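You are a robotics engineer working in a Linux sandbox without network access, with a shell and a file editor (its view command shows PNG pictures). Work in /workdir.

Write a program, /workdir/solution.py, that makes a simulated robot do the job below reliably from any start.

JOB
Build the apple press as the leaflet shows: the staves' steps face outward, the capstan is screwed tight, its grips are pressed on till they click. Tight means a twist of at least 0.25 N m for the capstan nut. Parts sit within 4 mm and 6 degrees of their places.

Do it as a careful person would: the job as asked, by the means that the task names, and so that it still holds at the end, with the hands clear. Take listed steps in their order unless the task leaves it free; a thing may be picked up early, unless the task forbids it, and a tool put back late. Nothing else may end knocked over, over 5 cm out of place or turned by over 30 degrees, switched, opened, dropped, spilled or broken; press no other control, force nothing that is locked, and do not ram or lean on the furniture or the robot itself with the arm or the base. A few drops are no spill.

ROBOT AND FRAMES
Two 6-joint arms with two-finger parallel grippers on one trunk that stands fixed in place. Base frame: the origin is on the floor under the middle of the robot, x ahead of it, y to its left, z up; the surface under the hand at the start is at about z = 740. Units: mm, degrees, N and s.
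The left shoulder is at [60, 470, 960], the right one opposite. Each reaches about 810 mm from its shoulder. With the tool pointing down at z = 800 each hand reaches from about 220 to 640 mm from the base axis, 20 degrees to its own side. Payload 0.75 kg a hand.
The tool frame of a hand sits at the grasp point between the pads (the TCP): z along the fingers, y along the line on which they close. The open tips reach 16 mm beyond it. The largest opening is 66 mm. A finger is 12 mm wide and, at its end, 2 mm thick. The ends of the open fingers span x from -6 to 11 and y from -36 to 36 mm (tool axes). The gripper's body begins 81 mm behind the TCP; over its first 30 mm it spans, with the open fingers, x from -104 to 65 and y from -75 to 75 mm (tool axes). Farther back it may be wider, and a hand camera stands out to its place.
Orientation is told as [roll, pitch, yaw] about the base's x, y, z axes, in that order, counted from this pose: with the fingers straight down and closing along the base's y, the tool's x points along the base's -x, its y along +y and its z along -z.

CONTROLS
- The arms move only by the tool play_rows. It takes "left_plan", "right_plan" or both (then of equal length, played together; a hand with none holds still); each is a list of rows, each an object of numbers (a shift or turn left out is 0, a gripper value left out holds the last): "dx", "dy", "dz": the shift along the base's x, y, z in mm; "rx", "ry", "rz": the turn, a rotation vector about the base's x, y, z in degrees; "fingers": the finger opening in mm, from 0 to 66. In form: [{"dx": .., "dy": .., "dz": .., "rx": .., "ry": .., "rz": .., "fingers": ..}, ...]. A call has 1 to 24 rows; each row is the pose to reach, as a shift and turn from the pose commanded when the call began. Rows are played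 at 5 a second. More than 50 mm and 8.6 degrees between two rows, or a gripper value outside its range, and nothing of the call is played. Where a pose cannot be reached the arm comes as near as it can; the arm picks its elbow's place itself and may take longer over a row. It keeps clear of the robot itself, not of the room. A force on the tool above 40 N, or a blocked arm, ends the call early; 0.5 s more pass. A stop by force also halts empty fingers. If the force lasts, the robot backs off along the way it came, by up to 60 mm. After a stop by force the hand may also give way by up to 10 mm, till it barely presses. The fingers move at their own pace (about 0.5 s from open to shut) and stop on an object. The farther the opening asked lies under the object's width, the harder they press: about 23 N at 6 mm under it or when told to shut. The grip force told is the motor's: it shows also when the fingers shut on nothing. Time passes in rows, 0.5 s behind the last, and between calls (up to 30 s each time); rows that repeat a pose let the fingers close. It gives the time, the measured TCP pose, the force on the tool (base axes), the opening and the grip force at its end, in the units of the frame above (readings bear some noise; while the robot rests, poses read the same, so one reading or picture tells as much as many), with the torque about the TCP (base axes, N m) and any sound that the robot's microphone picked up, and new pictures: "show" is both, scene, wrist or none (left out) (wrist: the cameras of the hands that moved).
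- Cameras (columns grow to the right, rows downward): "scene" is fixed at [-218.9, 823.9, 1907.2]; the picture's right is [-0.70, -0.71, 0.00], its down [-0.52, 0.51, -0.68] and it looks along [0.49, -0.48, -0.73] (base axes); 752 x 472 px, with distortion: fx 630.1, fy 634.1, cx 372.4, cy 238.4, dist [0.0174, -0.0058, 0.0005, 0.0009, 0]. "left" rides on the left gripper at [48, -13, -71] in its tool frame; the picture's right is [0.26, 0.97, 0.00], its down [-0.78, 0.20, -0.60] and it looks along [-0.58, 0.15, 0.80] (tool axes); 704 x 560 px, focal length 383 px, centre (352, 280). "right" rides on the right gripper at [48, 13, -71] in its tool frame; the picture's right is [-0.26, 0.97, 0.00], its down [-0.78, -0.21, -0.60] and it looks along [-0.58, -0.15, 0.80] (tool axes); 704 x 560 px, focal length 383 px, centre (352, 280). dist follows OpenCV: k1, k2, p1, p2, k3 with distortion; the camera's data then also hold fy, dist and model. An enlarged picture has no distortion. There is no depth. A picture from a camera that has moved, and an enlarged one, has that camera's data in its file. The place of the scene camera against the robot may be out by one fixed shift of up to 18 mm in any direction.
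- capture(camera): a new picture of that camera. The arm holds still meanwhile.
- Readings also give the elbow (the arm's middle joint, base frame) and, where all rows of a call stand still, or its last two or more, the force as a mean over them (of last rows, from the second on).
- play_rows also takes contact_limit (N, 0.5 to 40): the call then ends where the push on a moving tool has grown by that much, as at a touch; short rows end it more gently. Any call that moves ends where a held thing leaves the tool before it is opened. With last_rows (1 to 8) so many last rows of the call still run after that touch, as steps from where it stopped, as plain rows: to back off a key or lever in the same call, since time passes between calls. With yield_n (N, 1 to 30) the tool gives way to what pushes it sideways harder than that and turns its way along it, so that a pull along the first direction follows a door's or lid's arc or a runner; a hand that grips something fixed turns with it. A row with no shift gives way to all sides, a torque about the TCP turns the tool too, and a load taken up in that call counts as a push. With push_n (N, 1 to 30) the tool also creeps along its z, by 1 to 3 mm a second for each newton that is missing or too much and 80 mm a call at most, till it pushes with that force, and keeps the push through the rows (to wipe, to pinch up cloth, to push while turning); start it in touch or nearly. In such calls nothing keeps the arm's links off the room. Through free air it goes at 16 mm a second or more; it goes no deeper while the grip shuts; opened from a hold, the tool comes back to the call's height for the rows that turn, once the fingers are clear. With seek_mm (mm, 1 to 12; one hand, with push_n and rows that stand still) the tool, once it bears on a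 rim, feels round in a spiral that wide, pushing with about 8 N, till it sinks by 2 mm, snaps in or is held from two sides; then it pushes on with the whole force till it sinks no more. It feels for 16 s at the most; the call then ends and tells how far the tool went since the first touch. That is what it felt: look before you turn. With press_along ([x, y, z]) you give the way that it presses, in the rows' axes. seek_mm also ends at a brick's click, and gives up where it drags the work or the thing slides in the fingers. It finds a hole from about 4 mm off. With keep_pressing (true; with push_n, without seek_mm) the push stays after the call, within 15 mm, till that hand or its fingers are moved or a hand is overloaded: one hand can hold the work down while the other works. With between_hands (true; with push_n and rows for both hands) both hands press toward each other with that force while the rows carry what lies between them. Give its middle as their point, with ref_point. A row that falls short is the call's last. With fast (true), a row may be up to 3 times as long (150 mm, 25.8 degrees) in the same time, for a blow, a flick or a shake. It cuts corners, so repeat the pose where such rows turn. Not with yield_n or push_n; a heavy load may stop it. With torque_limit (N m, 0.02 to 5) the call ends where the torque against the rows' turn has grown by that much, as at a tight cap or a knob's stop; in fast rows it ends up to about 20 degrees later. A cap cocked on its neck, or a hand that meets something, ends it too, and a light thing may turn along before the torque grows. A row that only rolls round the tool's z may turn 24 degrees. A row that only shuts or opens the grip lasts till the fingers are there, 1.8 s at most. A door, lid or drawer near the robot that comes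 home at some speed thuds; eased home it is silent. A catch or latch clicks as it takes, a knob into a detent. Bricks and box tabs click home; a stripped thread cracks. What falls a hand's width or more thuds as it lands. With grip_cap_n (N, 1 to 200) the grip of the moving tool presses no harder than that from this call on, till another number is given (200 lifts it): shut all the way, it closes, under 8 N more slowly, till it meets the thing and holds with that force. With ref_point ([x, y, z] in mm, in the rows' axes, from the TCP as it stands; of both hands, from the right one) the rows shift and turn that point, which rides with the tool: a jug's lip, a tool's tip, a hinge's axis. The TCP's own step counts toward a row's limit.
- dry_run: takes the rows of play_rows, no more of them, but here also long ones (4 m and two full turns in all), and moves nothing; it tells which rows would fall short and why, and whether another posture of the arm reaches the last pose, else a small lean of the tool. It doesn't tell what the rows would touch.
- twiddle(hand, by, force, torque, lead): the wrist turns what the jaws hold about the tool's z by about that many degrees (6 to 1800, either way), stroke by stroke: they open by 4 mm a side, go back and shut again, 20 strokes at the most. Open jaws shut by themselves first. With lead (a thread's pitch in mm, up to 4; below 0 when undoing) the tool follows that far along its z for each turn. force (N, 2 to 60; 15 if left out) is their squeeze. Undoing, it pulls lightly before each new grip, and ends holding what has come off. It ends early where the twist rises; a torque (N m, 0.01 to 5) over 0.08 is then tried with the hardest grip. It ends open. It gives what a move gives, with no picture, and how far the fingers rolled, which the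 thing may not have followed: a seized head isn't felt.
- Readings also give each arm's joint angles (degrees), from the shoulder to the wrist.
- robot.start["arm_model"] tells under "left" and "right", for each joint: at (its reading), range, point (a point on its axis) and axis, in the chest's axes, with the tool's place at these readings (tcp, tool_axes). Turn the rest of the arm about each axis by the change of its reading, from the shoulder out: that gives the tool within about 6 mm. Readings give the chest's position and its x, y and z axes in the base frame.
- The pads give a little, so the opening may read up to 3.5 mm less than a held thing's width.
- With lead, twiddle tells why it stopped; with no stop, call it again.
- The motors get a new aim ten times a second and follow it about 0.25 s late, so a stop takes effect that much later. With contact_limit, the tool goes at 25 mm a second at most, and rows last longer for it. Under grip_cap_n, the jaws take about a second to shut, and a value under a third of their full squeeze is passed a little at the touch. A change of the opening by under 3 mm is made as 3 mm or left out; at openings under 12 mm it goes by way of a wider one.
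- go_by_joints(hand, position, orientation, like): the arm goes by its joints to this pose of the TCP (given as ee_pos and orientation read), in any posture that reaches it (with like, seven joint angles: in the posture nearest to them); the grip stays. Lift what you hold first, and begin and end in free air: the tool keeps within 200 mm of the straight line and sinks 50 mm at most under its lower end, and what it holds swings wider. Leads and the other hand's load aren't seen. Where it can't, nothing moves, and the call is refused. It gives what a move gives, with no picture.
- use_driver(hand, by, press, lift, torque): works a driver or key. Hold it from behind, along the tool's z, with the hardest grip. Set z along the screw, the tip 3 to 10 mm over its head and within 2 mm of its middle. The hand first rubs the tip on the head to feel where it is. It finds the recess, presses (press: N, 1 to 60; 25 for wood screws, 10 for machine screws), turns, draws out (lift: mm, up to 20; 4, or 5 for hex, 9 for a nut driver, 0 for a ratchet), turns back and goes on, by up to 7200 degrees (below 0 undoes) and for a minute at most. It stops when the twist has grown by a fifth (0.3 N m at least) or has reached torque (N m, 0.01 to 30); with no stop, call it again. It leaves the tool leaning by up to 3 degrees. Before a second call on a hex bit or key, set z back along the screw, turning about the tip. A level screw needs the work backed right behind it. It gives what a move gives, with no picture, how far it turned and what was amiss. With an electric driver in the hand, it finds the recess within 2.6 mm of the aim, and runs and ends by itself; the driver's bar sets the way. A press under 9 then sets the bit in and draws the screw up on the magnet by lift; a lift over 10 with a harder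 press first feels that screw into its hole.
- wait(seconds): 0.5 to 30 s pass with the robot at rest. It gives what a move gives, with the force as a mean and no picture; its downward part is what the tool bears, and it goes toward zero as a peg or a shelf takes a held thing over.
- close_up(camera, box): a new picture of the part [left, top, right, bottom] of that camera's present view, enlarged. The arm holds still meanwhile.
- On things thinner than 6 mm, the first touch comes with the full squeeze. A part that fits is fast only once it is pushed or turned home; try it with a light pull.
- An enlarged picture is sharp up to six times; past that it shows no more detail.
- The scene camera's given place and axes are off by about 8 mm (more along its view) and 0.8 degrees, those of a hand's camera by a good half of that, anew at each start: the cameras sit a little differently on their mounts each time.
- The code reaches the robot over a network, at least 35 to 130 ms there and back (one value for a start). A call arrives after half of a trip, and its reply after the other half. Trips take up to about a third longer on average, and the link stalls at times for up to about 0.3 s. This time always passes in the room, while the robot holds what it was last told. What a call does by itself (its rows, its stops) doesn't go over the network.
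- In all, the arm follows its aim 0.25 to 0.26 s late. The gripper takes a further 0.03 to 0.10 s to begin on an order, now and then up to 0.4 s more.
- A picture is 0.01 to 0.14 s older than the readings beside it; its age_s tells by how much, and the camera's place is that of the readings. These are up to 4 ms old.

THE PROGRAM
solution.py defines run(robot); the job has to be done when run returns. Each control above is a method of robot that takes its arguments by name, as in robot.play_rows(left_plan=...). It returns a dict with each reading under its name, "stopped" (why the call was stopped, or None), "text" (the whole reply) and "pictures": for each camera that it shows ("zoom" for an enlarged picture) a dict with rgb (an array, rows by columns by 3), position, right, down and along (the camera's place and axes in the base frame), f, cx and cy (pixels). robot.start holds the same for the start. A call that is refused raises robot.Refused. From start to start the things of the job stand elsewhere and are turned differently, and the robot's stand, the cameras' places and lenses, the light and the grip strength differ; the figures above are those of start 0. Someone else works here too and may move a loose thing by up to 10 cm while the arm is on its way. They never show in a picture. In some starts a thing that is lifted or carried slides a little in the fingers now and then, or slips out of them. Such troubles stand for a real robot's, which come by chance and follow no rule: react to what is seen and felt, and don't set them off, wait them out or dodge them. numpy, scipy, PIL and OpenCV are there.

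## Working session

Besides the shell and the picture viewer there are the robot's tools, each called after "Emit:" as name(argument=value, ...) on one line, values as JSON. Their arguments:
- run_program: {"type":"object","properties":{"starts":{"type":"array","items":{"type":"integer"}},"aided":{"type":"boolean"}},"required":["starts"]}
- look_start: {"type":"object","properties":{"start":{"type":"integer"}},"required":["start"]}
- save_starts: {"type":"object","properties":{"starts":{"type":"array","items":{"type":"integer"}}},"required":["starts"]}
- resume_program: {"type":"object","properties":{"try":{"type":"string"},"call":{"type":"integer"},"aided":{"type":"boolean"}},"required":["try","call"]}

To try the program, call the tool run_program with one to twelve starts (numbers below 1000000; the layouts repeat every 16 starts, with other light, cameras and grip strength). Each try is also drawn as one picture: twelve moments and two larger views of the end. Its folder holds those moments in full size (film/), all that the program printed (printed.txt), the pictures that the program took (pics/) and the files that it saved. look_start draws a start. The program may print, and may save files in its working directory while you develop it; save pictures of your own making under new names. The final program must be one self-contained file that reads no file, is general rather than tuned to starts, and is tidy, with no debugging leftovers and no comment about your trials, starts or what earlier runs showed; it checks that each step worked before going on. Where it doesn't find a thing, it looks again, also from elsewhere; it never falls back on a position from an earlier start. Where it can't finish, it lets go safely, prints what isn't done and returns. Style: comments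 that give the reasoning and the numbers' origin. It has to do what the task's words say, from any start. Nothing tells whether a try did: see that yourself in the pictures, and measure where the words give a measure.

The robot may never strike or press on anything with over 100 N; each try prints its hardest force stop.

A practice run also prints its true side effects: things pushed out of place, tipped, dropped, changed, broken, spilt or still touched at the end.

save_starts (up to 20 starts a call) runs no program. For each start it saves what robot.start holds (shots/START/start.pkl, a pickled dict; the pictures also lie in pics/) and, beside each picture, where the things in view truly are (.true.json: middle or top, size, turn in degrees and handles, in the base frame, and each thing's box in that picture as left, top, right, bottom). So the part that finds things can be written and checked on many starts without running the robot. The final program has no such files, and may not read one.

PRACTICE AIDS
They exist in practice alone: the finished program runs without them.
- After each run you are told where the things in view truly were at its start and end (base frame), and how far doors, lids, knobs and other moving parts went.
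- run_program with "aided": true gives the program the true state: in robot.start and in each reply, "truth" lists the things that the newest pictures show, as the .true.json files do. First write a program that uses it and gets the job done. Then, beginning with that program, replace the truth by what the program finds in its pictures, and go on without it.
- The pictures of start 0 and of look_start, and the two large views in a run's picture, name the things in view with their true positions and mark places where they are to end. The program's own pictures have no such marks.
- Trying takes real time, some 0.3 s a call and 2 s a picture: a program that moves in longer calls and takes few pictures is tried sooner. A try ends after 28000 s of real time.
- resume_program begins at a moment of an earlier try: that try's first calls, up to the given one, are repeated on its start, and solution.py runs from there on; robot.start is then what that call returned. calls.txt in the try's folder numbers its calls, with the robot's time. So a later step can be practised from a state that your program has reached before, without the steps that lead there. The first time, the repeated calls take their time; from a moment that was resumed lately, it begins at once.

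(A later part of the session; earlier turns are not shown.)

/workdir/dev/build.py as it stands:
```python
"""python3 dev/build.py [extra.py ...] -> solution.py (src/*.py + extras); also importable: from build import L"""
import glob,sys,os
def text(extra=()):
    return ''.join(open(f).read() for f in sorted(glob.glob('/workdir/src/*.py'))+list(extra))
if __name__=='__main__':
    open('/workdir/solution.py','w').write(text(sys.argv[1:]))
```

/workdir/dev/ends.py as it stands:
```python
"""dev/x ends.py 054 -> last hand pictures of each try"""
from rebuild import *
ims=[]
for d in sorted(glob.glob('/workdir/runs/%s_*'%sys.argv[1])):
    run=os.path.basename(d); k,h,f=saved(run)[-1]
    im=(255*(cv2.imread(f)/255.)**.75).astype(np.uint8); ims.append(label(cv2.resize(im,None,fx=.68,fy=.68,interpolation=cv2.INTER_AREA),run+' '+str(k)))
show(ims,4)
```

View /workdir/tmp/m.png

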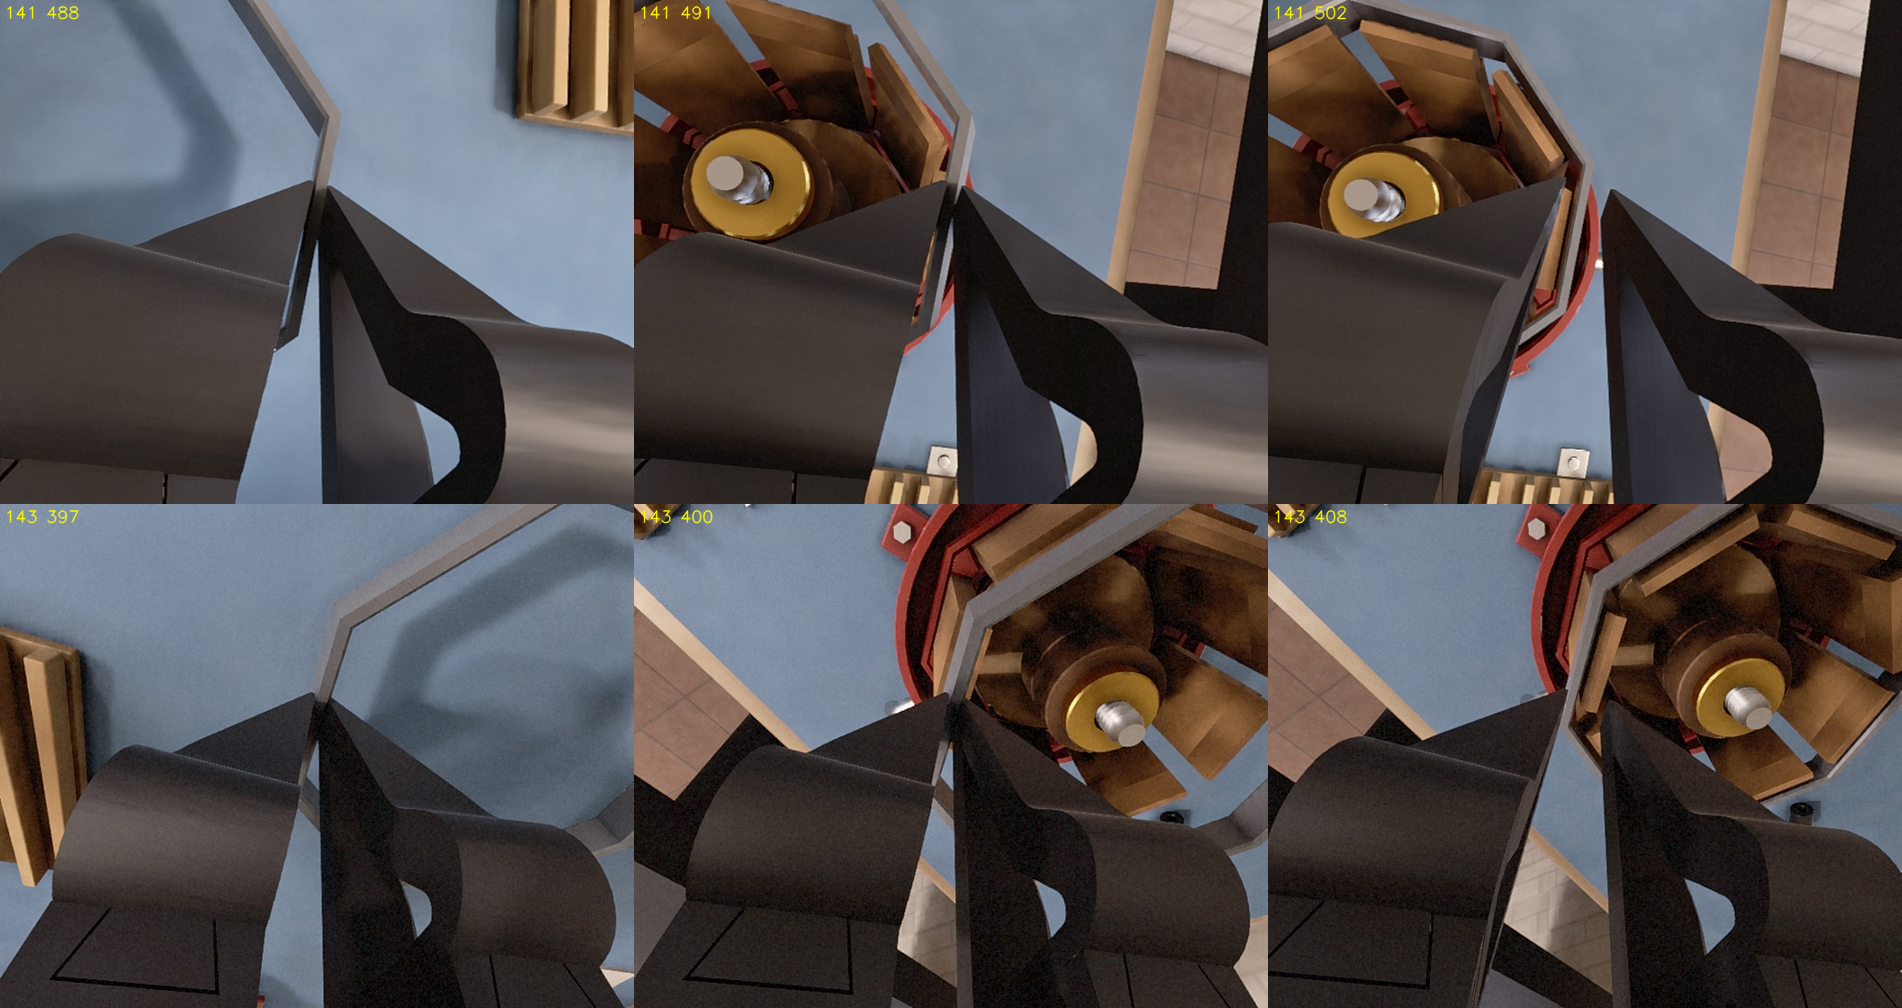

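```bash
cd /workdir && grep -n -B6 -A8 "passed its limit" runs/064_start137/printed.txt | cut -c1-200; echo ======; grep -n -B14 -A16 "doesn't click" runs/064_start138/printed.txt | cut -c1-200; for d in runs/064_*; do grep -A40 "put the capstan nut" $d/printed.txt | grep -E "down " | head -1; done
```

```text
369-     push [-0. -0. -8.] [4.6, -3.2, 6.6] [549.  138.1 956. ] Counter({'snap': 1})
370-     push [ -0.  -0. -14.] [2.2, -1.7, 9.4] [547.9 138.6 955.4] Counter({'snap': 1})
371-     push [ -0.  -0. -20.] [6.3, -4.8, 15.8] [547.1 139.4 954.7] Counter({'snap': 1})
372-     push [ -0.  -0. -26.] [6.3, -4.2, 19.9] [546.4 139.9 954.9] Counter({'snap': 1})
373-     push [ -0.  -0. -32.] [13.3, -8.4, 25.6] [545.9 140.2 955. ] Counter({'snap': 1})
374-     push [ -0.  -0. -38.] [10.9, -7.2, 27.5] [545.5 140.3 955. ] Counter({'snap': 1})
375:  #857 play_rows stopped in row 3 (left hand): the force on the tool passed its limit at 40 N (the readings are from after the stop); the commanded pose is now the measured one ['heard: snap']
376-checkpoint 859 
377-== #859 t=2170 cpu=140 try the nut with the grips on (3)
378-     push [0. 0. 0.] [3.4, -1.7, 0.8] [513.6 251.9 943.8] Counter({'snap': 2})
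379-    #868 wind True
380-checkpoint 870 
381-== #870 t=2196 cpu=140 see that the grips are still on (2)
382-     fit refit capstan nut 0.77/172 [-0.1 -0.4  0.9] [ 0.7 -0.6 -7.2]
383-     refit True [ -0.1  -0.4 103.6] yaw 95.4 [-0.6 -0.6]
======
306-== #695 t=1713 cpu=94 press the grip on till it clicks (4)
307-     push [-0. -0. -8.] [-0.2, -0.1, 2.9] [472.4 203.3 954.8] Counter({'snap': 1})
308-     push [ -0.  -0. -14.] [1.6, -0.2, 8.1] [472.1 203.8 954.5] Counter({'snap': 1})
309-     push [ -0.  -0. -20.] [-0.9, 0.7, 9.5] [471.1 204.6 954.7] Counter({'snap': 1})
310-     push [ -0.  -0. -26.] [-0.8, 1.0, 15.1] [469.5 205.9 954.1] Counter({'snap': 1})
311-     push [ -0.  -0. -32.] [1.5, -1.3, 18.1] [468.9 206.3 954.3] Counter({'snap': 1})
312-     push [ -0.  -0. -38.] [4.3, -2.0, 23.5] [468.8 206.4 954.2] Counter({'snap': 1})
313-     push [ -0.  -0. -44.] [3.8, -1.4, 26.8] [468.4 206.7 954.2] Counter({'snap': 1})
314-     fit refit capstan nut 0.81/194 [0.1 0.1 0.2] [-0.3  0.1  0.5]
315-     refit True [  0.1   0.1 102.9] yaw 104.4 [0.1 0.3]
316-     fit refit capstan grip 0.92/135 [ 1.5 -0.8 -1.3] [ 0.8 -0.1 -0. ]
317-     refit True [ 16.6 -58.8 120.2] yaw 29.4 [ 0.1 -0.5]
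318-     fit refit capstan grip 0.83/134 [ 1.1 -0.5  0.7] [ 0.6 -0.3 -0. ]
319-     refit True [-13.8  58.  121.6] yaw 29.4 [-0.1 -0.3]
320:Trying to press the grip on till it clicks: the grip doesn't click.
321-checkpoint 710 trouble
322-== #710 t=1747 cpu=95 press the grip on till it clicks (4)
323-     push [-0. -0. -8.] [0.9, -0.2, 6.1] [474.  202.9 954.9] Counter({'snap': 1})
324-     push [ -0.  -0. -14.] [-6.0, 4.3, 4.6] [473.3 203.7 954.7] Counter({'snap': 1})
325-     push [ -0.  -0. -20.] [-3.2, 2.1, 11.3] [472.8 204.1 954.4] Counter({'snap': 1})
326-  #717 play_rows None ['heard: snap']
327-     push [ -0.  -0. -26.] [4.5, -3.9, 18.2] [471.3 205.  953.4] Counter({'snap': 2})
328-checkpoint 718 
329-== #718 t=1765 cpu=95 try the nut with the grips on (3)
330-     push [0. 0. 0.] [7.8, -5.8, 5.7] [461.8 200.5 939.7] Counter({'snap': 2})
331-    #728 wind True
332-checkpoint 730 
333-== #730 t=1790 cpu=95 see that the grips are still on (2)
334-     fit refit capstan nut 0.70/216 [ 0.1 -0.  -0.1] [ 0.1  0.1 -8.7]
335-     refit True [  0.1  -0.  102.6] yaw 95.7 [ 0.1 -0.1]
336-     fit refit capstan grip 0.86/128 [-0.5 -0.9 -0.9] [0.3 0.1 0. ]
    #636 down [0.3 1.6 0.1] gap 28.4
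    #598 down [ 0.3 -0.7 -1. ] gap 29.2
    #474 down [ 1.1  0.5 -1.5] gap 7.1
    #451 down [ 0.4  1.2 -1. ] gap 7.3
    #484 down [-0.8  0.2 -1.2] gap 29.2
    #525 down [-0.   0.1  0.1] gap 29.4
    #556 down [0.9 0.4 1.7] gap 7.4
    #437 down [ 1.3 -0.6 -1.3] gap 7.6
```

```bash
cd /workdir && python3 dev/build.py && cp solution.py dev/final_v4.py && rm -rf /tmp/src_v4 && cp -r src /tmp/src_v4 && md5sum solution.py && wc -l solution.py && python3 -m py_compile solution.py && (python3 -m pyflakes solution.py 2>&1 | head); grep -nE "open\(|pickle|truth|np\.load|imwrite|TODO|debug|start[0-9]" solution.py | head; head -40 solution.py
```

```text
a27b6f4ba46b450c8df41528732295da  solution.py
2811 solution.py
python3.13: No module named pyflakes
"""Builds the apple press with two soft arms.

The arms' readings are some degrees off, so each arm first calibrates itself on the
bolted-down press base. Parts are then found by colour and measured by fitting edge
models to pictures: on the table, again in the fingers, and once more in their place.
The base lies beyond the reach of an upright hand, so every grasp is planned, leaning
as far as reach demands and checked against a height map of the table.

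Lengths are mm. Angles are radians unless written with DEG. Poses are 4x4 matrices.
"""
import copy
import re
from collections import Counter, deque
from contextlib import suppress
from functools import cached_property, lru_cache, partial
from itertools import product

import cv2
import numpy as np
from scipy.optimize import least_squares
from scipy.sparse.csgraph import dijkstra
from scipy.spatial import KDTree
from scipy.spatial.transform import Rotation
from scipy.stats import theilslopes

DEG = np.pi / 180
HANDS = ("left", "right")
UP = np.array([0.0, 0.0, 1.0])
RANDOM = np.random.default_rng(0)


class Trouble(Exception):
    """A step didn't work; the message says what was seen or felt."""


# ---------------------------------------------------------------- poses

def pose(rotation=np.eye(3), position=(0, 0, 0)):
    """Poses from rotations and positions; like most helpers here it takes stacks too."""
    rotation, position = np.asarray(rotation), np.asarray(position)
```

Emit:
run_program(starts=[144,145,146,147,148,149,150,151])

```text
start 144: the program ran to its end; ended at 1674 s after 688 calls; force stops 0; side effects: none; picture: runs/065_start144/film.png
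truly, at the start (base frame, mm): strainer plate middle [298.0, 220.0, 747.0], turned 135.0 degrees; pressing board middle [392.0, -161.0, 754.0], turned -76.0 degrees; spacer block middle [314.0, 22.0, 753.0], turned 87.0 degrees; spacer block middle [560.0, -266.0, 753.0], turned 31.0 degrees; thrust collar middle [512.0, -105.0, 744.0], turned 137.0 degrees; stave middle [296.0, 440.0, 798.0], turned -90.0 degrees; stave middle [296.0, 360.0, 798.0], turned -90.0 degrees; stave middle [342.0, 440.0, 798.0], turned -90.0 degrees; stave middle [342.0, 360.0, 798.0], turned -90.0 degrees; stave middle [388.0, 440.0, 798.0], turned -90.0 degrees; stave middle [388.0, 360.0, 798.0], turned -90.0 degrees; stave middle [434.0, 440.0, 798.0], turned -90.0 degrees; stave middle [434.0, 360.0, 798.0], turned -90.0 degrees; basket hoop middle [533.0, 467.0, 748.0], turned -173.0 degrees; capstan nut middle [591.0, 20.0, 757.0], turned -89.0 degrees; capstan grip middle [379.0, -309.0, 753.0], turned 144.0 degrees
truly, at the end (base frame, mm): pressing board middle [485.0, 151.0, 820.0], turned -127.0 degrees; spacer block middle [485.0, 151.0, 847.0], turned 20.0 degrees; spacer block middle [485.0, 149.0, 873.0], turned 179.0 degrees; thrust collar middle [485.0, 150.0, 890.0], turned 90.0 degrees; stave middle [484.0, 84.0, 844.0], turned 0.0 degrees; stave middle [438.0, 103.0, 844.0], turned -45.0 degrees; stave middle [419.0, 150.0, 845.0], turned -90.0 degrees; stave middle [531.0, 103.0, 844.0], turned 45.0 degrees; stave middle [485.0, 216.0, 845.0], turned -180.0 degrees; stave middle [438.0, 197.0, 845.0], turned -135.0 degrees; stave middle [531.0, 196.0, 844.0], turned 135.0 degrees; stave middle [551.0, 150.0, 844.0], turned 90.0 degrees; basket hoop middle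 [486.0, 150.0, 889.0], turned -135.0 degrees; capstan nut middle [485.0, 150.0, 912.0], turned -105.0 degrees; capstan grip middle [469.0, 92.0, 934.0], turned -147.0 degrees; capstan grip middle [501.0, 208.0, 934.0], turned 54.0 degrees
Trying to put a grip on the capstan: things round the capstan grip aren't where they were.
The press is built.

start 145: the program ran to its end; ended at 1788 s after 727 calls; force stops 0; side effects: none; picture: runs/065_start145/film.png
truly, at the start (base frame, mm): strainer plate middle [353.0, -217.0, 747.0], turned -139.0 degrees; pressing board middle [347.0, -362.0, 754.0], turned -173.0 degrees; spacer block middle [305.0, 79.0, 753.0], turned -66.0 degrees; spacer block middle [489.0, -124.0, 753.0], turned 9.0 degrees; thrust collar middle [634.0, -80.0, 744.0], turned -45.0 degrees; stave middle [296.0, 340.0, 798.0], turned -90.0 degrees; stave middle [296.0, 260.0, 798.0], turned -90.0 degrees; stave middle [342.0, 340.0, 798.0], turned -90.0 degrees; stave middle [342.0, 260.0, 798.0], turned -90.0 degrees; stave middle [388.0, 340.0, 798.0], turned -90.0 degrees; stave middle [388.0, 260.0, 798.0], turned -90.0 degrees; stave middle [434.0, 340.0, 798.0], turned -90.0 degrees; stave middle [434.0, 260.0, 798.0], turned -90.0 degrees; basket hoop middle [591.0, 371.0, 748.0], turned 53.0 degrees; capstan nut middle [590.0, -417.0, 757.0], turned -87.0 degrees; capstan grip middle [553.0, -298.0, 753.0], turned 17.0 degrees
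truly, at the end (base frame, mm): strainer plate middle [485.0, 49.0, 799.0], turned -16.0 degrees; pressing board middle [486.0, 50.0, 820.0], turned 4.0 degrees; spacer block middle [486.0, 49.0, 847.0], turned -139.0 degrees; spacer block middle [486.0, 50.0, 873.0], turned -36.0 degrees; thrust collar middle [484.0, 49.0, 890.0], turned -29.0 degrees; stave middle [419.0, 50.0, 844.0], turned -90.0 degrees; stave middle [439.0, 3.0, 844.0], turned -45.0 degrees; stave middle [551.0, 50.0, 844.0], turned 90.0 degrees; stave middle [438.0, 96.0, 844.0], turned -135.0 degrees; stave middle [485.0, -16.0, 844.0], turned 0.0 degrees; stave middle [484.0, 116.0, 844.0], turned 180.0 degrees; stave middle [532.0, 97.0, 844.0], turned 135.0 degrees; stave middle [531.0, 3.0, 844.0], turned 45.0 degrees; basket hoop middle [486.0, 50.0, 889.0], turned 45.0 degrees; capstan nut middle [485.0, 50.0, 912.0], turned -127.0 degrees; capstan grip middle [449.0, 2.0, 934.0], turned -98.0 degrees
The press is built.

start 146: the program ran to its end; ended at 1878 s after 749 calls; force stops 0; side effects: none; picture: runs/065_start146/film.png
truly, at the start (base frame, mm): strainer plate middle [327.0, 128.0, 747.0], turned -10.0 degrees; pressing board middle [323.0, -232.0, 754.0], turned 100.0 degrees; spacer block middle [320.0, -95.0, 753.0], turned -161.0 degrees; spacer block middle [448.0, -190.0, 753.0], turned 59.0 degrees; thrust collar middle [421.0, -99.0, 744.0], turned 17.0 degrees; stave middle [296.0, 340.0, 798.0], turned -90.0 degrees; stave middle [296.0, 260.0, 798.0], turned -90.0 degrees; stave middle [342.0, 340.0, 798.0], turned -90.0 degrees; stave middle [342.0, 260.0, 798.0], turned -90.0 degrees; stave middle [388.0, 340.0, 798.0],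 turned -90.0 degrees; stave middle [388.0, 260.0, 798.0], turned -90.0 degrees; stave middle [434.0, 340.0, 798.0], turned -90.0 degrees; stave middle [434.0, 260.0, 798.0], turned -90.0 degrees; basket hoop middle [588.0, 376.0, 748.0], turned 15.0 degrees; capstan nut middle [577.0, -206.0, 757.0], turned -75.0 degrees; capstan grip middle [319.0, -333.0, 753.0], turned 12.0 degrees
truly, at the end (base frame, mm): strainer plate middle [484.0, 50.0, 799.0], turned -53.0 degrees; pressing board middle [485.0, 49.0, 820.0], turned -37.0 degrees; spacer block middle [485.0, 49.0, 847.0], turned -102.0 degrees; spacer block middle [484.0, 51.0, 873.0], turned 11.0 degrees; thrust collar middle [485.0, 49.0, 890.0], turned -44.0 degrees; stave middle [551.0, 50.0, 844.0], turned 90.0 degrees; stave middle [419.0, 50.0, 844.0], turned -90.0 degrees; stave middle [439.0, 3.0, 845.0], turned -45.0 degrees; stave middle [438.0, 96.0, 844.0], turned -135.0 degrees; stave middle [485.0, -16.0, 845.0], turned 0.0 degrees; stave middle [485.0, 115.0, 845.0], turned 180.0 degrees; stave middle [531.0, 97.0, 844.0], turned 135.0 degrees; stave middle [532.0, 4.0, 845.0], turned 45.0 degrees; basket hoop middle [486.0, 51.0, 889.0], turned 0.0 degrees; capstan nut middle [485.0, 50.0, 912.0], turned -129.0 degrees; capstan grip middle [447.0, 3.0, 934.0], turned -124.0 degrees
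Trying to put the spacer block on the spindle: things round the spacer block aren't where they were.
The press is built.

start 147: the program ran to its end; ended at 1662 s after 677 calls; force stops 0; side effects: none; picture: runs/065_start147/film.png
truly, at the start (base frame, mm): strainer plate middle [347.0, -44.0, 747.0], turned -94.0 degrees; pressing board middle [507.0, -55.0, 754.0], turned 114.0 degrees; spacer block middle [304.0, 179.0, 753.0], turned -30.0 degrees; spacer block middle [542.0, -262.0, 753.0], turned 38.0 degrees; thrust collar middle [362.0, 58.0, 744.0], turned 89.0 degrees; stave middle [296.0, 440.0, 798.0], turned -90.0 degrees; stave middle [296.0, 360.0, 798.0], turned -90.0 degrees; stave middle [342.0, 440.0, 798.0], turned -90.0 degrees; stave middle [342.0, 360.0, 798.0], turned -90.0 degrees; stave middle [388.0, 440.0, 798.0], turned -90.0 degrees; stave middle [388.0, 360.0, 798.0], turned -90.0 degrees; stave middle [434.0, 440.0, 798.0], turned -90.0 degrees; stave middle [434.0, 360.0, 798.0], turned -90.0 degrees; basket hoop middle [564.0, 416.0, 748.0], turned 41.0 degrees; capstan nut middle [346.0, -256.0, 757.0], turned -95.0 degrees; capstan grip middle [469.0, -173.0, 753.0], turned 153.0 degrees
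truly, at the end (base frame, mm): pressing board middle [486.0, 150.0, 820.0], turned 58.0 degrees; spacer block middle [485.0, 149.0, 847.0], turned 138.0 degrees; spacer block middle [485.0, 149.0, 873.0], turned 24.0 degrees; thrust collar middle [486.0, 150.0, 890.0], turned -119.0 degrees; stave middle [485.0, 84.0, 845.0], turned 0.0 degrees; stave middle [439.0, 104.0, 845.0], turned -45.0 degrees; stave middle [419.0, 150.0, 845.0], turned -90.0 degrees; stave middle [532.0, 103.0, 844.0], turned 45.0 degrees; stave middle [485.0, 216.0, 844.0], turned 180.0 degrees; stave middle [441.0, 195.0, 845.0], turned -135.0 degrees; stave middle [532.0, 197.0, 845.0], turned 135.0 degrees; stave middle [551.0, 149.0, 845.0], turned 90.0 degrees; basket hoop middle [484.0, 150.0, 889.0], turned -45.0 degrees; capstan nut middle [485.0, 150.0, 912.0], turned 160.0 degrees; capstan grip middle [429.0, 171.0, 934.0], turned -140.0 degrees; capstan grip middle [541.0, 129.0, 934.0], turned -110.0 degrees
The press is built.

start 148: the program ran to its end; ended at 1840 s after 758 calls; force stops 1, the hardest at 40 N; side effects: none; picture: runs/065_start148/film.png
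truly, at the start (base frame, mm): strainer plate middle [297.0, -37.0, 747.0], turned 29.0 degrees; pressing board middle [360.0, -203.0, 754.0], turned 147.0 degrees; spacer block middle [708.0, -304.0, 753.0], turned 87.0 degrees; spacer block middle [542.0, -349.0, 753.0], turned -33.0 degrees; thrust collar middle [453.0, -92.0, 744.0], turned 161.0 degrees; stave middle [296.0, 340.0, 798.0], turned -90.0 degrees; stave middle [296.0, 260.0, 798.0], turned -90.0 degrees; stave middle [342.0, 340.0, 798.0], turned -90.0 degrees; stave middle [342.0, 260.0, 798.0], turned -90.0 degrees; stave middle [388.0, 340.0, 798.0], turned -90.0 degrees; stave middle [388.0, 260.0, 798.0], turned -90.0 degrees; stave middle [434.0, 340.0, 798.0], turned -90.0 degrees; stave middle [434.0, 260.0, 798.0], turned -90.0 degrees; basket hoop middle [561.0, 289.0, 748.0], turned 38.0 degrees; capstan nut middle [591.0, -86.0, 757.0], turned 157.0 degrees; capstan grip middle [416.0, -428.0, 753.0], turned 59.0 degrees
truly, at the end (base frame, mm): strainer plate middle [484.0, 50.0, 799.0], turned 121.0 degrees; pressing board middle [484.0, 50.0, 820.0], turned -88.0 degrees; spacer block middle [485.0, 50.0, 873.0], turned 139.0 degrees; spacer block middle [485.0, 50.0, 847.0], turned 86.0 degrees; thrust collar middle [484.0, 49.0, 890.0], turned 101.0 degrees; stave middle [419.0, 50.0, 844.0], turned -90.0 degrees; stave middle [438.0, 4.0, 845.0], turned -45.0 degrees; stave middle [551.0, 50.0, 844.0], turned 90.0 degrees; stave middle [438.0, 96.0, 844.0], turned -135.0 degrees; stave middle [485.0, -16.0, 845.0], turned 0.0 degrees; stave middle [485.0, 116.0, 844.0], turned 180.0 degrees; stave middle [532.0, 97.0, 844.0], turned 135.0 degrees; stave middle [532.0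, 4.0, 845.0], turned 45.0 degrees; basket hoop middle [485.0, 51.0, 889.0], turned 45.0 degrees; capstan nut middle [485.0, 50.0, 912.0], turned 141.0 degrees; capstan grip middle [438.0, 88.0, 934.0], turned -160.0 degrees
Trying to put the spacer block on the spindle: the right arm was stopped: stopped in row 9 (right hand): the held thing left the tool; the commanded pose is now the measured one.
Trying to press the grip on till it clicks: the grip doesn't click.
The press is built.

start 149: the program ran to its end; ended at 1943 s after 755 calls; force stops 0; side effects: none; picture: runs/065_start149/film.png
truly, at the start (base frame, mm): strainer plate middle [387.0, -92.0, 747.0], turned -38.0 degrees; pressing board middle [433.0, -498.0, 754.0], turned 104.0 degrees; spacer block middle [606.0, -115.0, 753.0], turned -42.0 degrees; spacer block middle [359.0, -337.0, 753.0], turned -129.0 degrees; thrust collar middle [569.0, -497.0, 744.0], turned -15.0 degrees; stave middle [346.0, 290.0, 798.0], turned -90.0 degrees; stave middle [346.0, 210.0, 798.0], turned -90.0 degrees; stave middle [392.0, 290.0, 798.0], turned -90.0 degrees; stave middle [392.0, 210.0, 798.0], turned -90.0 degrees; stave middle [438.0, 290.0, 798.0], turned -90.0 degrees; stave middle [438.0, 210.0, 798.0], turned -90.0 degrees; stave middle [484.0, 290.0, 798.0], turned -90.0 degrees; stave middle [484.0, 210.0, 798.0], turned -90.0 degrees; basket hoop middle [682.0, 227.0, 748.0], turned -17.0 degrees; capstan nut middle [559.0, -270.0, 757.0], turned 18.0 degrees; capstan grip middle [355.0, -218.0, 753.0], turned 46.0 degrees
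truly, at the end (base frame, mm): strainer plate middle [534.0, -1.0, 799.0], turned 31.0 degrees; pressing board middle [534.0, 0.0, 820.0], turned -127.0 degrees; spacer block middle [535.0, 0.0, 873.0], turned -102.0 degrees; spacer block middle [535.0, -1.0, 847.0], turned 127.0 degrees; thrust collar middle [534.0, -1.0, 890.0], turned -29.0 degrees; stave middle [469.0, -1.0, 844.0], turned -90.0 degrees; stave middle [489.0, -46.0, 845.0], turned -45.0 degrees; stave middle [535.0, 65.0, 845.0], turned 180.0 degrees; stave middle [535.0, -66.0, 845.0], turned 0.0 degrees; stave middle [582.0, 47.0, 844.0], turned 135.0 degrees; stave middle [601.0, 0.0, 845.0], turned 90.0 degrees; stave middle [582.0, -46.0, 845.0], turned 45.0 degrees; stave middle [489.0, 47.0, 844.0], turned -135.0 degrees; basket hoop middle [534.0, 1.0, 889.0], turned -45.0 degrees; capstan nut middle [535.0, 0.0, 912.0], turned 52.0 degrees; capstan grip middle [572.0, 47.0, 934.0], turned -129.0 degrees
The press is built.

start 150: the program ran to its end; ended at 1784 s after 724 calls; force stops 0; side effects: none; picture: runs/065_start150/film.png
truly, at the start (base frame, mm): strainer plate middle [341.0, -224.0, 747.0], turned 20.0 degrees; pressing board middle [488.0, -385.0, 754.0], turned 179.0 degrees; spacer block middle [494.0, -255.0, 753.0], turned -107.0 degrees; spacer block middle [356.0, -2.0, 753.0], turned -84.0 degrees; thrust collar middle [645.0, -301.0, 744.0], turned 62.0 degrees; stave middle [296.0, 240.0, 798.0], turned -90.0 degrees; stave middle [296.0, 160.0, 798.0], turned -90.0 degrees; stave middle [342.0, 240.0, 798.0], turned -90.0 degrees; stave middle [342.0, 160.0, 798.0], turned -90.0 degrees; stave middle [388.0, 240.0, 798.0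], turned -90.0 degrees; stave middle [388.0, 160.0, 798.0], turned -90.0 degrees; stave middle [434.0, 240.0, 798.0], turned -90.0 degrees; stave middle [434.0, 160.0, 798.0], turned -90.0 degrees; basket hoop middle [543.0, 311.0, 748.0], turned 176.0 degrees; capstan nut middle [601.0, -168.0, 757.0], turned 62.0 degrees; capstan grip middle [721.0, -253.0, 753.0], turned 148.0 degrees
truly, at the end (base frame, mm): strainer plate middle [484.0, -51.0, 799.0], turned -135.0 degrees; pressing board middle [485.0, -51.0, 820.0], turned -76.0 degrees; spacer block middle [485.0, -51.0, 847.0], turned -138.0 degrees; spacer block middle [485.0, -50.0, 873.0], turned -24.0 degrees; thrust collar middle [485.0, -51.0, 890.0], turned 92.0 degrees; stave middle [551.0, -50.0, 844.0], turned 90.0 degrees; stave middle [439.0, -5.0, 845.0], turned -135.0 degrees; stave middle [485.0, 15.0, 845.0], turned -180.0 degrees; stave middle [420.0, -50.0, 845.0], turned -90.0 degrees; stave middle [531.0, -3.0, 844.0], turned 135.0 degrees; stave middle [532.0, -96.0, 844.0], turned 45.0 degrees; stave middle [485.0, -116.0, 844.0], turned 0.0 degrees; stave middle [439.0, -97.0, 844.0], turned -45.0 degrees; basket hoop middle [485.0, -50.0, 889.0], turned -180.0 degrees; capstan nut middle [485.0, -50.0, 912.0], turned 34.0 degrees; capstan grip middle [435.0, -84.0, 934.0], turned -125.0 degrees
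The press is built.

start 151: the program ran to its end; ended at 1782 s after 735 calls; force stops 0; side effects: none; picture: runs/065_start151/film.png
truly, at the start (base frame, mm): strainer plate middle [341.0, 62.0, 747.0], turned -84.0 degrees; pressing board middle [354.0, -305.0, 754.0], turned -127.0 degrees; spacer block middle [301.0, 224.0, 753.0], turned 128.0 degrees; spacer block middle [637.0, -240.0, 753.0], turned -86.0 degrees; thrust collar middle [706.0, -302.0, 744.0], turned 23.0 degrees; stave middle [296.0, 440.0, 798.0], turned -90.0 degrees; stave middle [296.0, 360.0, 798.0], turned -90.0 degrees; stave middle [342.0, 440.0, 798.0], turned -90.0 degrees; stave middle [342.0, 360.0, 798.0], turned -90.0 degrees; stave middle [388.0, 440.0, 798.0], turned -90.0 degrees; stave middle [388.0, 360.0, 798.0], turned -90.0 degrees; stave middle [434.0, 440.0, 798.0], turned -90.0 degrees; stave middle [434.0, 360.0, 798.0], turned -90.0 degrees; basket hoop middle [569.0, 360.0, 748.0], turned 25.0 degrees; capstan nut middle [576.0, 19.0, 757.0], turned 141.0 degrees; capstan grip middle [612.0, -79.0, 753.0], turned 44.0 degrees
truly, at the end (base frame, mm): pressing board middle [485.0, 151.0, 820.0], turned 22.0 degrees; spacer block middle [484.0, 150.0, 873.0], turned -41.0 degrees; thrust collar middle [485.0, 150.0, 890.0], turned 172.0 degrees; stave middle [485.0, 84.0, 845.0], turned 0.0 degrees; stave middle [439.0, 103.0, 844.0], turned -45.0 degrees; stave middle [420.0, 149.0, 844.0], turned -90.0 degrees; stave middle [438.0, 196.0, 844.0], turned -135.0 degrees; stave middle [485.0, 216.0, 844.0], turned 180.0 degrees; stave middle [531.0, 104.0, 845.0], turned 45.0 degrees; stave middle [532.0, 196.0, 844.0],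 turned 135.0 degrees; stave middle [550.0, 150.0, 845.0], turned 90.0 degrees; basket hoop middle [483.0, 151.0, 889.0], turned 45.0 degrees; capstan nut middle [485.0, 150.0, 912.0], turned 82.0 degrees; capstan grip middle [494.0, 209.0, 934.0], turned -67.0 degrees; capstan grip middle [476.0, 90.0, 934.0], turned -160.0 degrees
Trying to stand a stave in a slot: things round the stave aren't where they were.
Trying to stand a stave in a slot: things round the stave aren't where they were.
The press is built.
```

```bash
cd /workdir && md5sum solution.py dev/final_v4.py && dev/x ends.py 065
```

```text
a27b6f4ba46b450c8df41528732295da  solution.py
a27b6f4ba46b450c8df41528732295da  dev/final_v4.py
```

View /workdir/tmp/m.png

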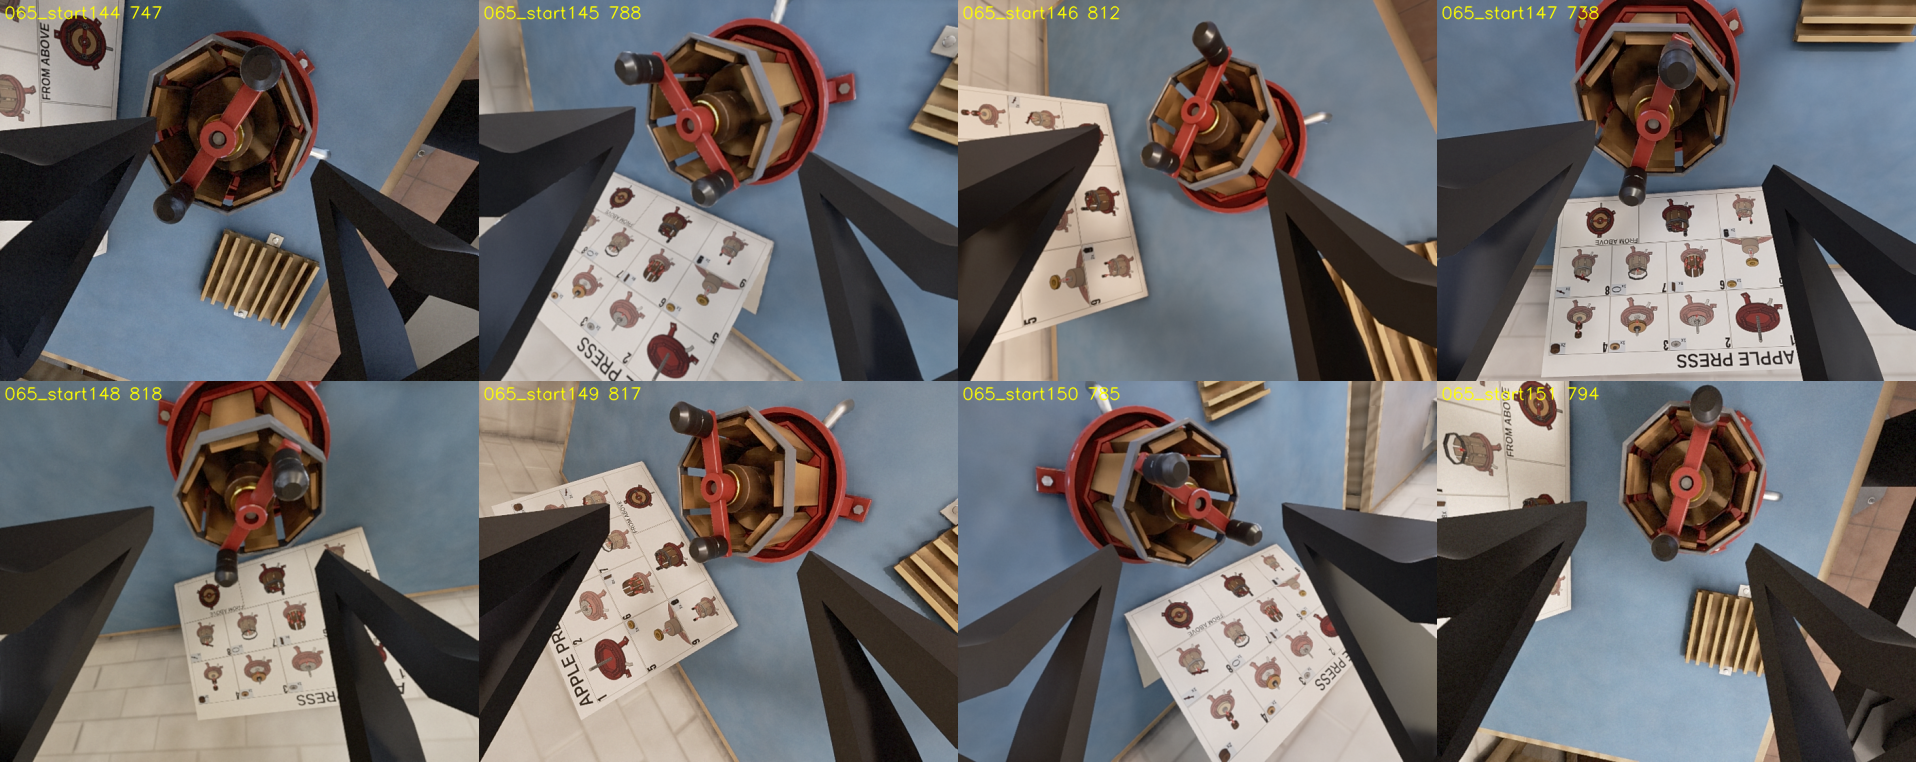

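Emit:
run_program(starts=[152,153,155,157])

```text
start 152: the program ran to its end; ended at 2062 s after 817 calls; force stops 0; side effects: none; picture: runs/066_start152/film.png
truly, at the start (base frame, mm): strainer plate middle [374.0, -238.0, 747.0], turned 117.0 degrees; pressing board middle [405.0, -445.0, 754.0], turned -90.0 degrees; spacer block middle [565.0, -256.0, 753.0], turned -136.0 degrees; spacer block middle [315.0, -415.0, 753.0], turned 178.0 degrees; thrust collar middle [601.0, -467.0, 744.0], turned -158.0 degrees; stave middle [346.0, 190.0, 798.0], turned -90.0 degrees; stave middle [346.0, 110.0, 798.0], turned -90.0 degrees; stave middle [392.0, 190.0, 798.0], turned -90.0 degrees; stave middle [392.0, 110.0, 798.0], turned -90.0 degrees; stave middle [438.0, 190.0, 798.0], turned -90.0 degrees; stave middle [438.0, 110.0, 798.0], turned -90.0 degrees; stave middle [484.0, 190.0, 798.0], turned -90.0 degrees; stave middle [484.0, 110.0, 798.0], turned -90.0 degrees; basket hoop middle [606.0, 271.0, 748.0], turned 8.0 degrees; capstan nut middle [652.0, -575.0, 757.0], turned -41.0 degrees; capstan grip middle [641.0, -168.0, 753.0], turned 164.0 degrees
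truly, at the end (base frame, mm): pressing board middle [535.0, -101.0, 820.0], turned -169.0 degrees; spacer block middle [534.0, -100.0, 847.0], turned 179.0 degrees; spacer block middle [534.0, -100.0, 873.0], turned -17.0 degrees; thrust collar middle [535.0, -100.0, 890.0], turned 173.0 degrees; stave middle [582.0, -53.0, 844.0], turned 135.0 degrees; stave middle [601.0, -100.0, 844.0], turned 90.0 degrees; stave middle [488.0, -53.0, 845.0], turned -135.0 degrees; stave middle [534.0, -166.0, 845.0], turned 0.0 degrees; stave middle [582.0, -147.0, 845.0], turned 45.0 degrees; stave middle [535.0, -34.0, 844.0], turned -180.0 degrees; stave middle [488.0, -147.0, 845.0], turned -45.0 degrees; stave middle [470.0, -100.0, 845.0], turned -90.0 degrees; basket hoop middle [535.0, -99.0, 889.0], turned 0.0 degrees; capstan nut middle [535.0, -100.0, 912.0], turned 6.0 degrees; capstan grip middle [595.0, -94.0, 934.0], turned -154.0 degrees; capstan grip middle [475.0, -106.0, 934.0], turned 156.0 degrees
The press is built.

start 153: the program ran to its end; ended at 2233 s after 858 calls; force stops 0; side effects: none; picture: runs/066_start153/film.png
truly, at the start (base frame, mm): strainer plate middle [455.0, 15.0, 747.0], turned -7.0 degrees; pressing board middle [439.0, -134.0, 754.0], turned -88.0 degrees; spacer block middle [392.0, 142.0, 753.0], turned 124.0 degrees; spacer block middle [640.0, -328.0, 753.0], turned 13.0 degrees; thrust collar middle [334.0, -171.0, 744.0], turned 130.0 degrees; stave middle [346.0, 490.0, 798.0], turned -90.0 degrees; stave middle [346.0, 410.0, 798.0], turned -90.0 degrees; stave middle [392.0, 490.0, 798.0], turned -90.0 degrees; stave middle [392.0, 410.0, 798.0], turned -90.0 degrees; stave middle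 [438.0, 490.0, 798.0], turned -90.0 degrees; stave middle [438.0, 410.0, 798.0], turned -90.0 degrees; stave middle [484.0, 490.0, 798.0], turned -90.0 degrees; stave middle [484.0, 410.0, 798.0], turned -90.0 degrees; basket hoop middle [692.0, 503.0, 748.0], turned -8.0 degrees; capstan nut middle [670.0, 83.0, 757.0], turned 86.0 degrees; capstan grip middle [654.0, -214.0, 753.0], turned -35.0 degrees
truly, at the end (base frame, mm): pressing board middle [535.0, 201.0, 820.0], turned 18.0 degrees; spacer block middle [535.0, 201.0, 847.0], turned 49.0 degrees; spacer block middle [535.0, 201.0, 873.0], turned 150.0 degrees; thrust collar middle [535.0, 201.0, 890.0], turned 114.0 degrees; stave middle [488.0, 154.0, 845.0], turned -45.0 degrees; stave middle [469.0, 200.0, 844.0], turned -90.0 degrees; stave middle [535.0, 266.0, 844.0], turned -180.0 degrees; stave middle [582.0, 154.0, 845.0], turned 45.0 degrees; stave middle [488.0, 247.0, 844.0], turned -135.0 degrees; stave middle [581.0, 247.0, 844.0], turned 135.0 degrees; stave middle [601.0, 200.0, 845.0], turned 90.0 degrees; stave middle [535.0, 134.0, 845.0], turned 0.0 degrees; basket hoop middle [535.0, 201.0, 889.0], turned -45.0 degrees; capstan nut middle [535.0, 200.0, 912.0], turned 95.0 degrees; capstan grip middle [541.0, 140.0, 934.0], turned -152.0 degrees; capstan grip middle [529.0, 260.0, 934.0], turned -60.0 degrees
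The press is built.

start 155: the program ran to its end; ended at 1843 s after 734 calls; force stops 0; side effects: none; picture: runs/066_start155/film.png
truly, at the start (base frame, mm): strainer plate middle [351.0, -260.0, 747.0], turned 155.0 degrees; pressing board middle [722.0, -356.0, 754.0], turned 15.0 degrees; spacer block middle [317.0, 140.0, 753.0], turned -127.0 degrees; spacer block middle [358.0, -8.0, 753.0], turned -91.0 degrees; thrust collar middle [638.0, 48.0, 744.0], turned -61.0 degrees; stave middle [296.0, 390.0, 798.0], turned -90.0 degrees; stave middle [296.0, 310.0, 798.0], turned -90.0 degrees; stave middle [342.0, 390.0, 798.0], turned -90.0 degrees; stave middle [342.0, 310.0, 798.0], turned -90.0 degrees; stave middle [388.0, 390.0, 798.0], turned -90.0 degrees; stave middle [388.0, 310.0, 798.0], turned -90.0 degrees; stave middle [434.0, 390.0, 798.0], turned -90.0 degrees; stave middle [434.0, 310.0, 798.0], turned -90.0 degrees; basket hoop middle [691.0, 357.0, 748.0], turned -126.0 degrees; capstan nut middle [562.0, -90.0, 757.0], turned 166.0 degrees; capstan grip middle [485.0, -346.0, 753.0], turned 137.0 degrees
truly, at the end (base frame, mm): strainer plate middle [484.0, 99.0, 799.0], turned 62.0 degrees; pressing board middle [485.0, 100.0, 820.0], turned 38.0 degrees; spacer block middle [485.0, 100.0, 873.0], turned 171.0 degrees; spacer block middle [485.0, 100.0, 847.0], turned -120.0 degrees; thrust collar middle [485.0, 99.0, 890.0], turned -56.0 degrees; stave middle [438.0, 53.0, 844.0], turned -45.0 degrees; stave middle [420.0, 99.0, 844.0], turned -90.0 degrees; stave middle [485.0, 33.0, 845.0], turned 0.0 degrees; stave middle [531.0, 53.0, 844.0], turned 45.0 degrees; stave middle [438.0, 146.0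, 845.0], turned -135.0 degrees; stave middle [551.0, 100.0, 845.0], turned 90.0 degrees; stave middle [485.0, 165.0, 844.0], turned 180.0 degrees; stave middle [532.0, 146.0, 844.0], turned 135.0 degrees; basket hoop middle [484.0, 100.0, 889.0], turned -180.0 degrees; capstan nut middle [485.0, 100.0, 912.0], turned -132.0 degrees; capstan grip middle [445.0, 55.0, 934.0], turned -179.0 degrees
Trying to stand a stave in a slot: the left arm finds no free way.
The press is built.

start 157: the program ran to its end; ended at 1769 s after 717 calls; force stops 0; side effects: none; picture: runs/066_start157/film.png
truly, at the start (base frame, mm): strainer plate middle [452.0, -312.0, 747.0], turned -14.0 degrees; pressing board middle [504.0, -508.0, 754.0], turned 129.0 degrees; spacer block middle [361.0, -515.0, 753.0], turned 84.0 degrees; spacer block middle [319.0, 13.0, 753.0], turned -20.0 degrees; thrust collar middle [601.0, -142.0, 744.0], turned 111.0 degrees; stave middle [296.0, 240.0, 798.0], turned -90.0 degrees; stave middle [296.0, 160.0, 798.0], turned -90.0 degrees; stave middle [342.0, 240.0, 798.0], turned -90.0 degrees; stave middle [342.0, 160.0, 798.0], turned -90.0 degrees; stave middle [388.0, 240.0, 798.0], turned -90.0 degrees; stave middle [388.0, 160.0, 798.0], turned -90.0 degrees; stave middle [434.0, 240.0, 798.0], turned -90.0 degrees; stave middle [434.0, 160.0, 798.0], turned -90.0 degrees; basket hoop middle [622.0, 325.0, 748.0], turned -53.0 degrees; capstan nut middle [599.0, -312.0, 757.0], turned -122.0 degrees; capstan grip middle [734.0, -320.0, 753.0], turned 65.0 degrees
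truly, at the end (base frame, mm): pressing board middle [485.0, -50.0, 820.0], turned 53.0 degrees; spacer block middle [485.0, -51.0, 847.0], turned -5.0 degrees; spacer block middle [485.0, -50.0, 873.0], turned 11.0 degrees; thrust collar middle [485.0, -51.0, 890.0], turned 111.0 degrees; stave middle [551.0, -50.0, 845.0], turned 90.0 degrees; stave middle [438.0, -3.0, 844.0], turned -135.0 degrees; stave middle [485.0, 15.0, 845.0], turned -180.0 degrees; stave middle [419.0, -50.0, 844.0], turned -90.0 degrees; stave middle [532.0, -3.0, 844.0], turned 135.0 degrees; stave middle [531.0, -97.0, 844.0], turned 45.0 degrees; stave middle [484.0, -116.0, 845.0], turned 0.0 degrees; stave middle [438.0, -96.0, 844.0], turned -45.0 degrees; basket hoop middle [485.0, -49.0, 889.0], turned -45.0 degrees; capstan nut middle [485.0, -50.0, 912.0], turned -175.0 degrees; capstan grip middle [425.0, -55.0, 934.0], turned 168.0 degrees; capstan grip middle [545.0, -45.0, 934.0], turned -83.0 degrees
The press is built.
```

```bash
cd /workdir && md5sum solution.py dev/final_v4.py runs/065_start144/solution.py runs/066_start157/solution.py && dev/x ends.py 066 && for d in runs/065_* runs/066_*; do echo "$d: $(tr '\n' '|' < $d/printed.txt | cut -c1-260)"; done
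```

```text
a27b6f4ba46b450c8df41528732295da  solution.py
a27b6f4ba46b450c8df41528732295da  dev/final_v4.py
a27b6f4ba46b450c8df41528732295da  runs/065_start144/solution.py
a27b6f4ba46b450c8df41528732295da  runs/066_start157/solution.py
runs/065_start144: Trying to put a grip on the capstan: things round the capstan grip aren't where they were.|The press is built.|
runs/065_start145: The press is built.|
runs/065_start146: Trying to put the spacer block on the spindle: things round the spacer block aren't where they were.|The press is built.|
runs/065_start147: The press is built.|
runs/065_start148: Trying to put the spacer block on the spindle: the right arm was stopped: stopped in row 9 (right hand): the held thing left the tool; the commanded pose is now the measured one.|Trying to press the grip on till it clicks: the grip doesn't click.|The press is 
runs/065_start149: The press is built.|
runs/065_start150: The press is built.|
runs/065_start151: Trying to stand a stave in a slot: things round the stave aren't where they were.|Trying to stand a stave in a slot: things round the stave aren't where they were.|The press is built.|
runs/066_start152: The press is built.|
runs/066_start153: The press is built.|
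runs/066_start155: Trying to stand a stave in a slot: the left arm finds no free way.|The press is built.|
runs/066_start157: The press is built.|
```

View /workdir/tmp/m.png

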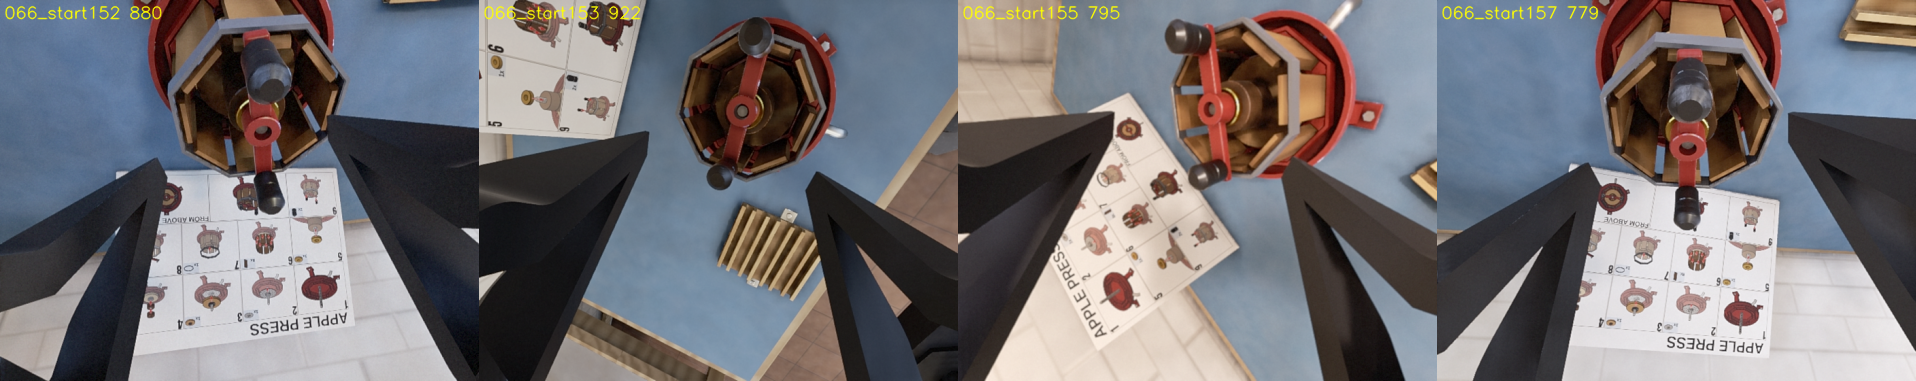

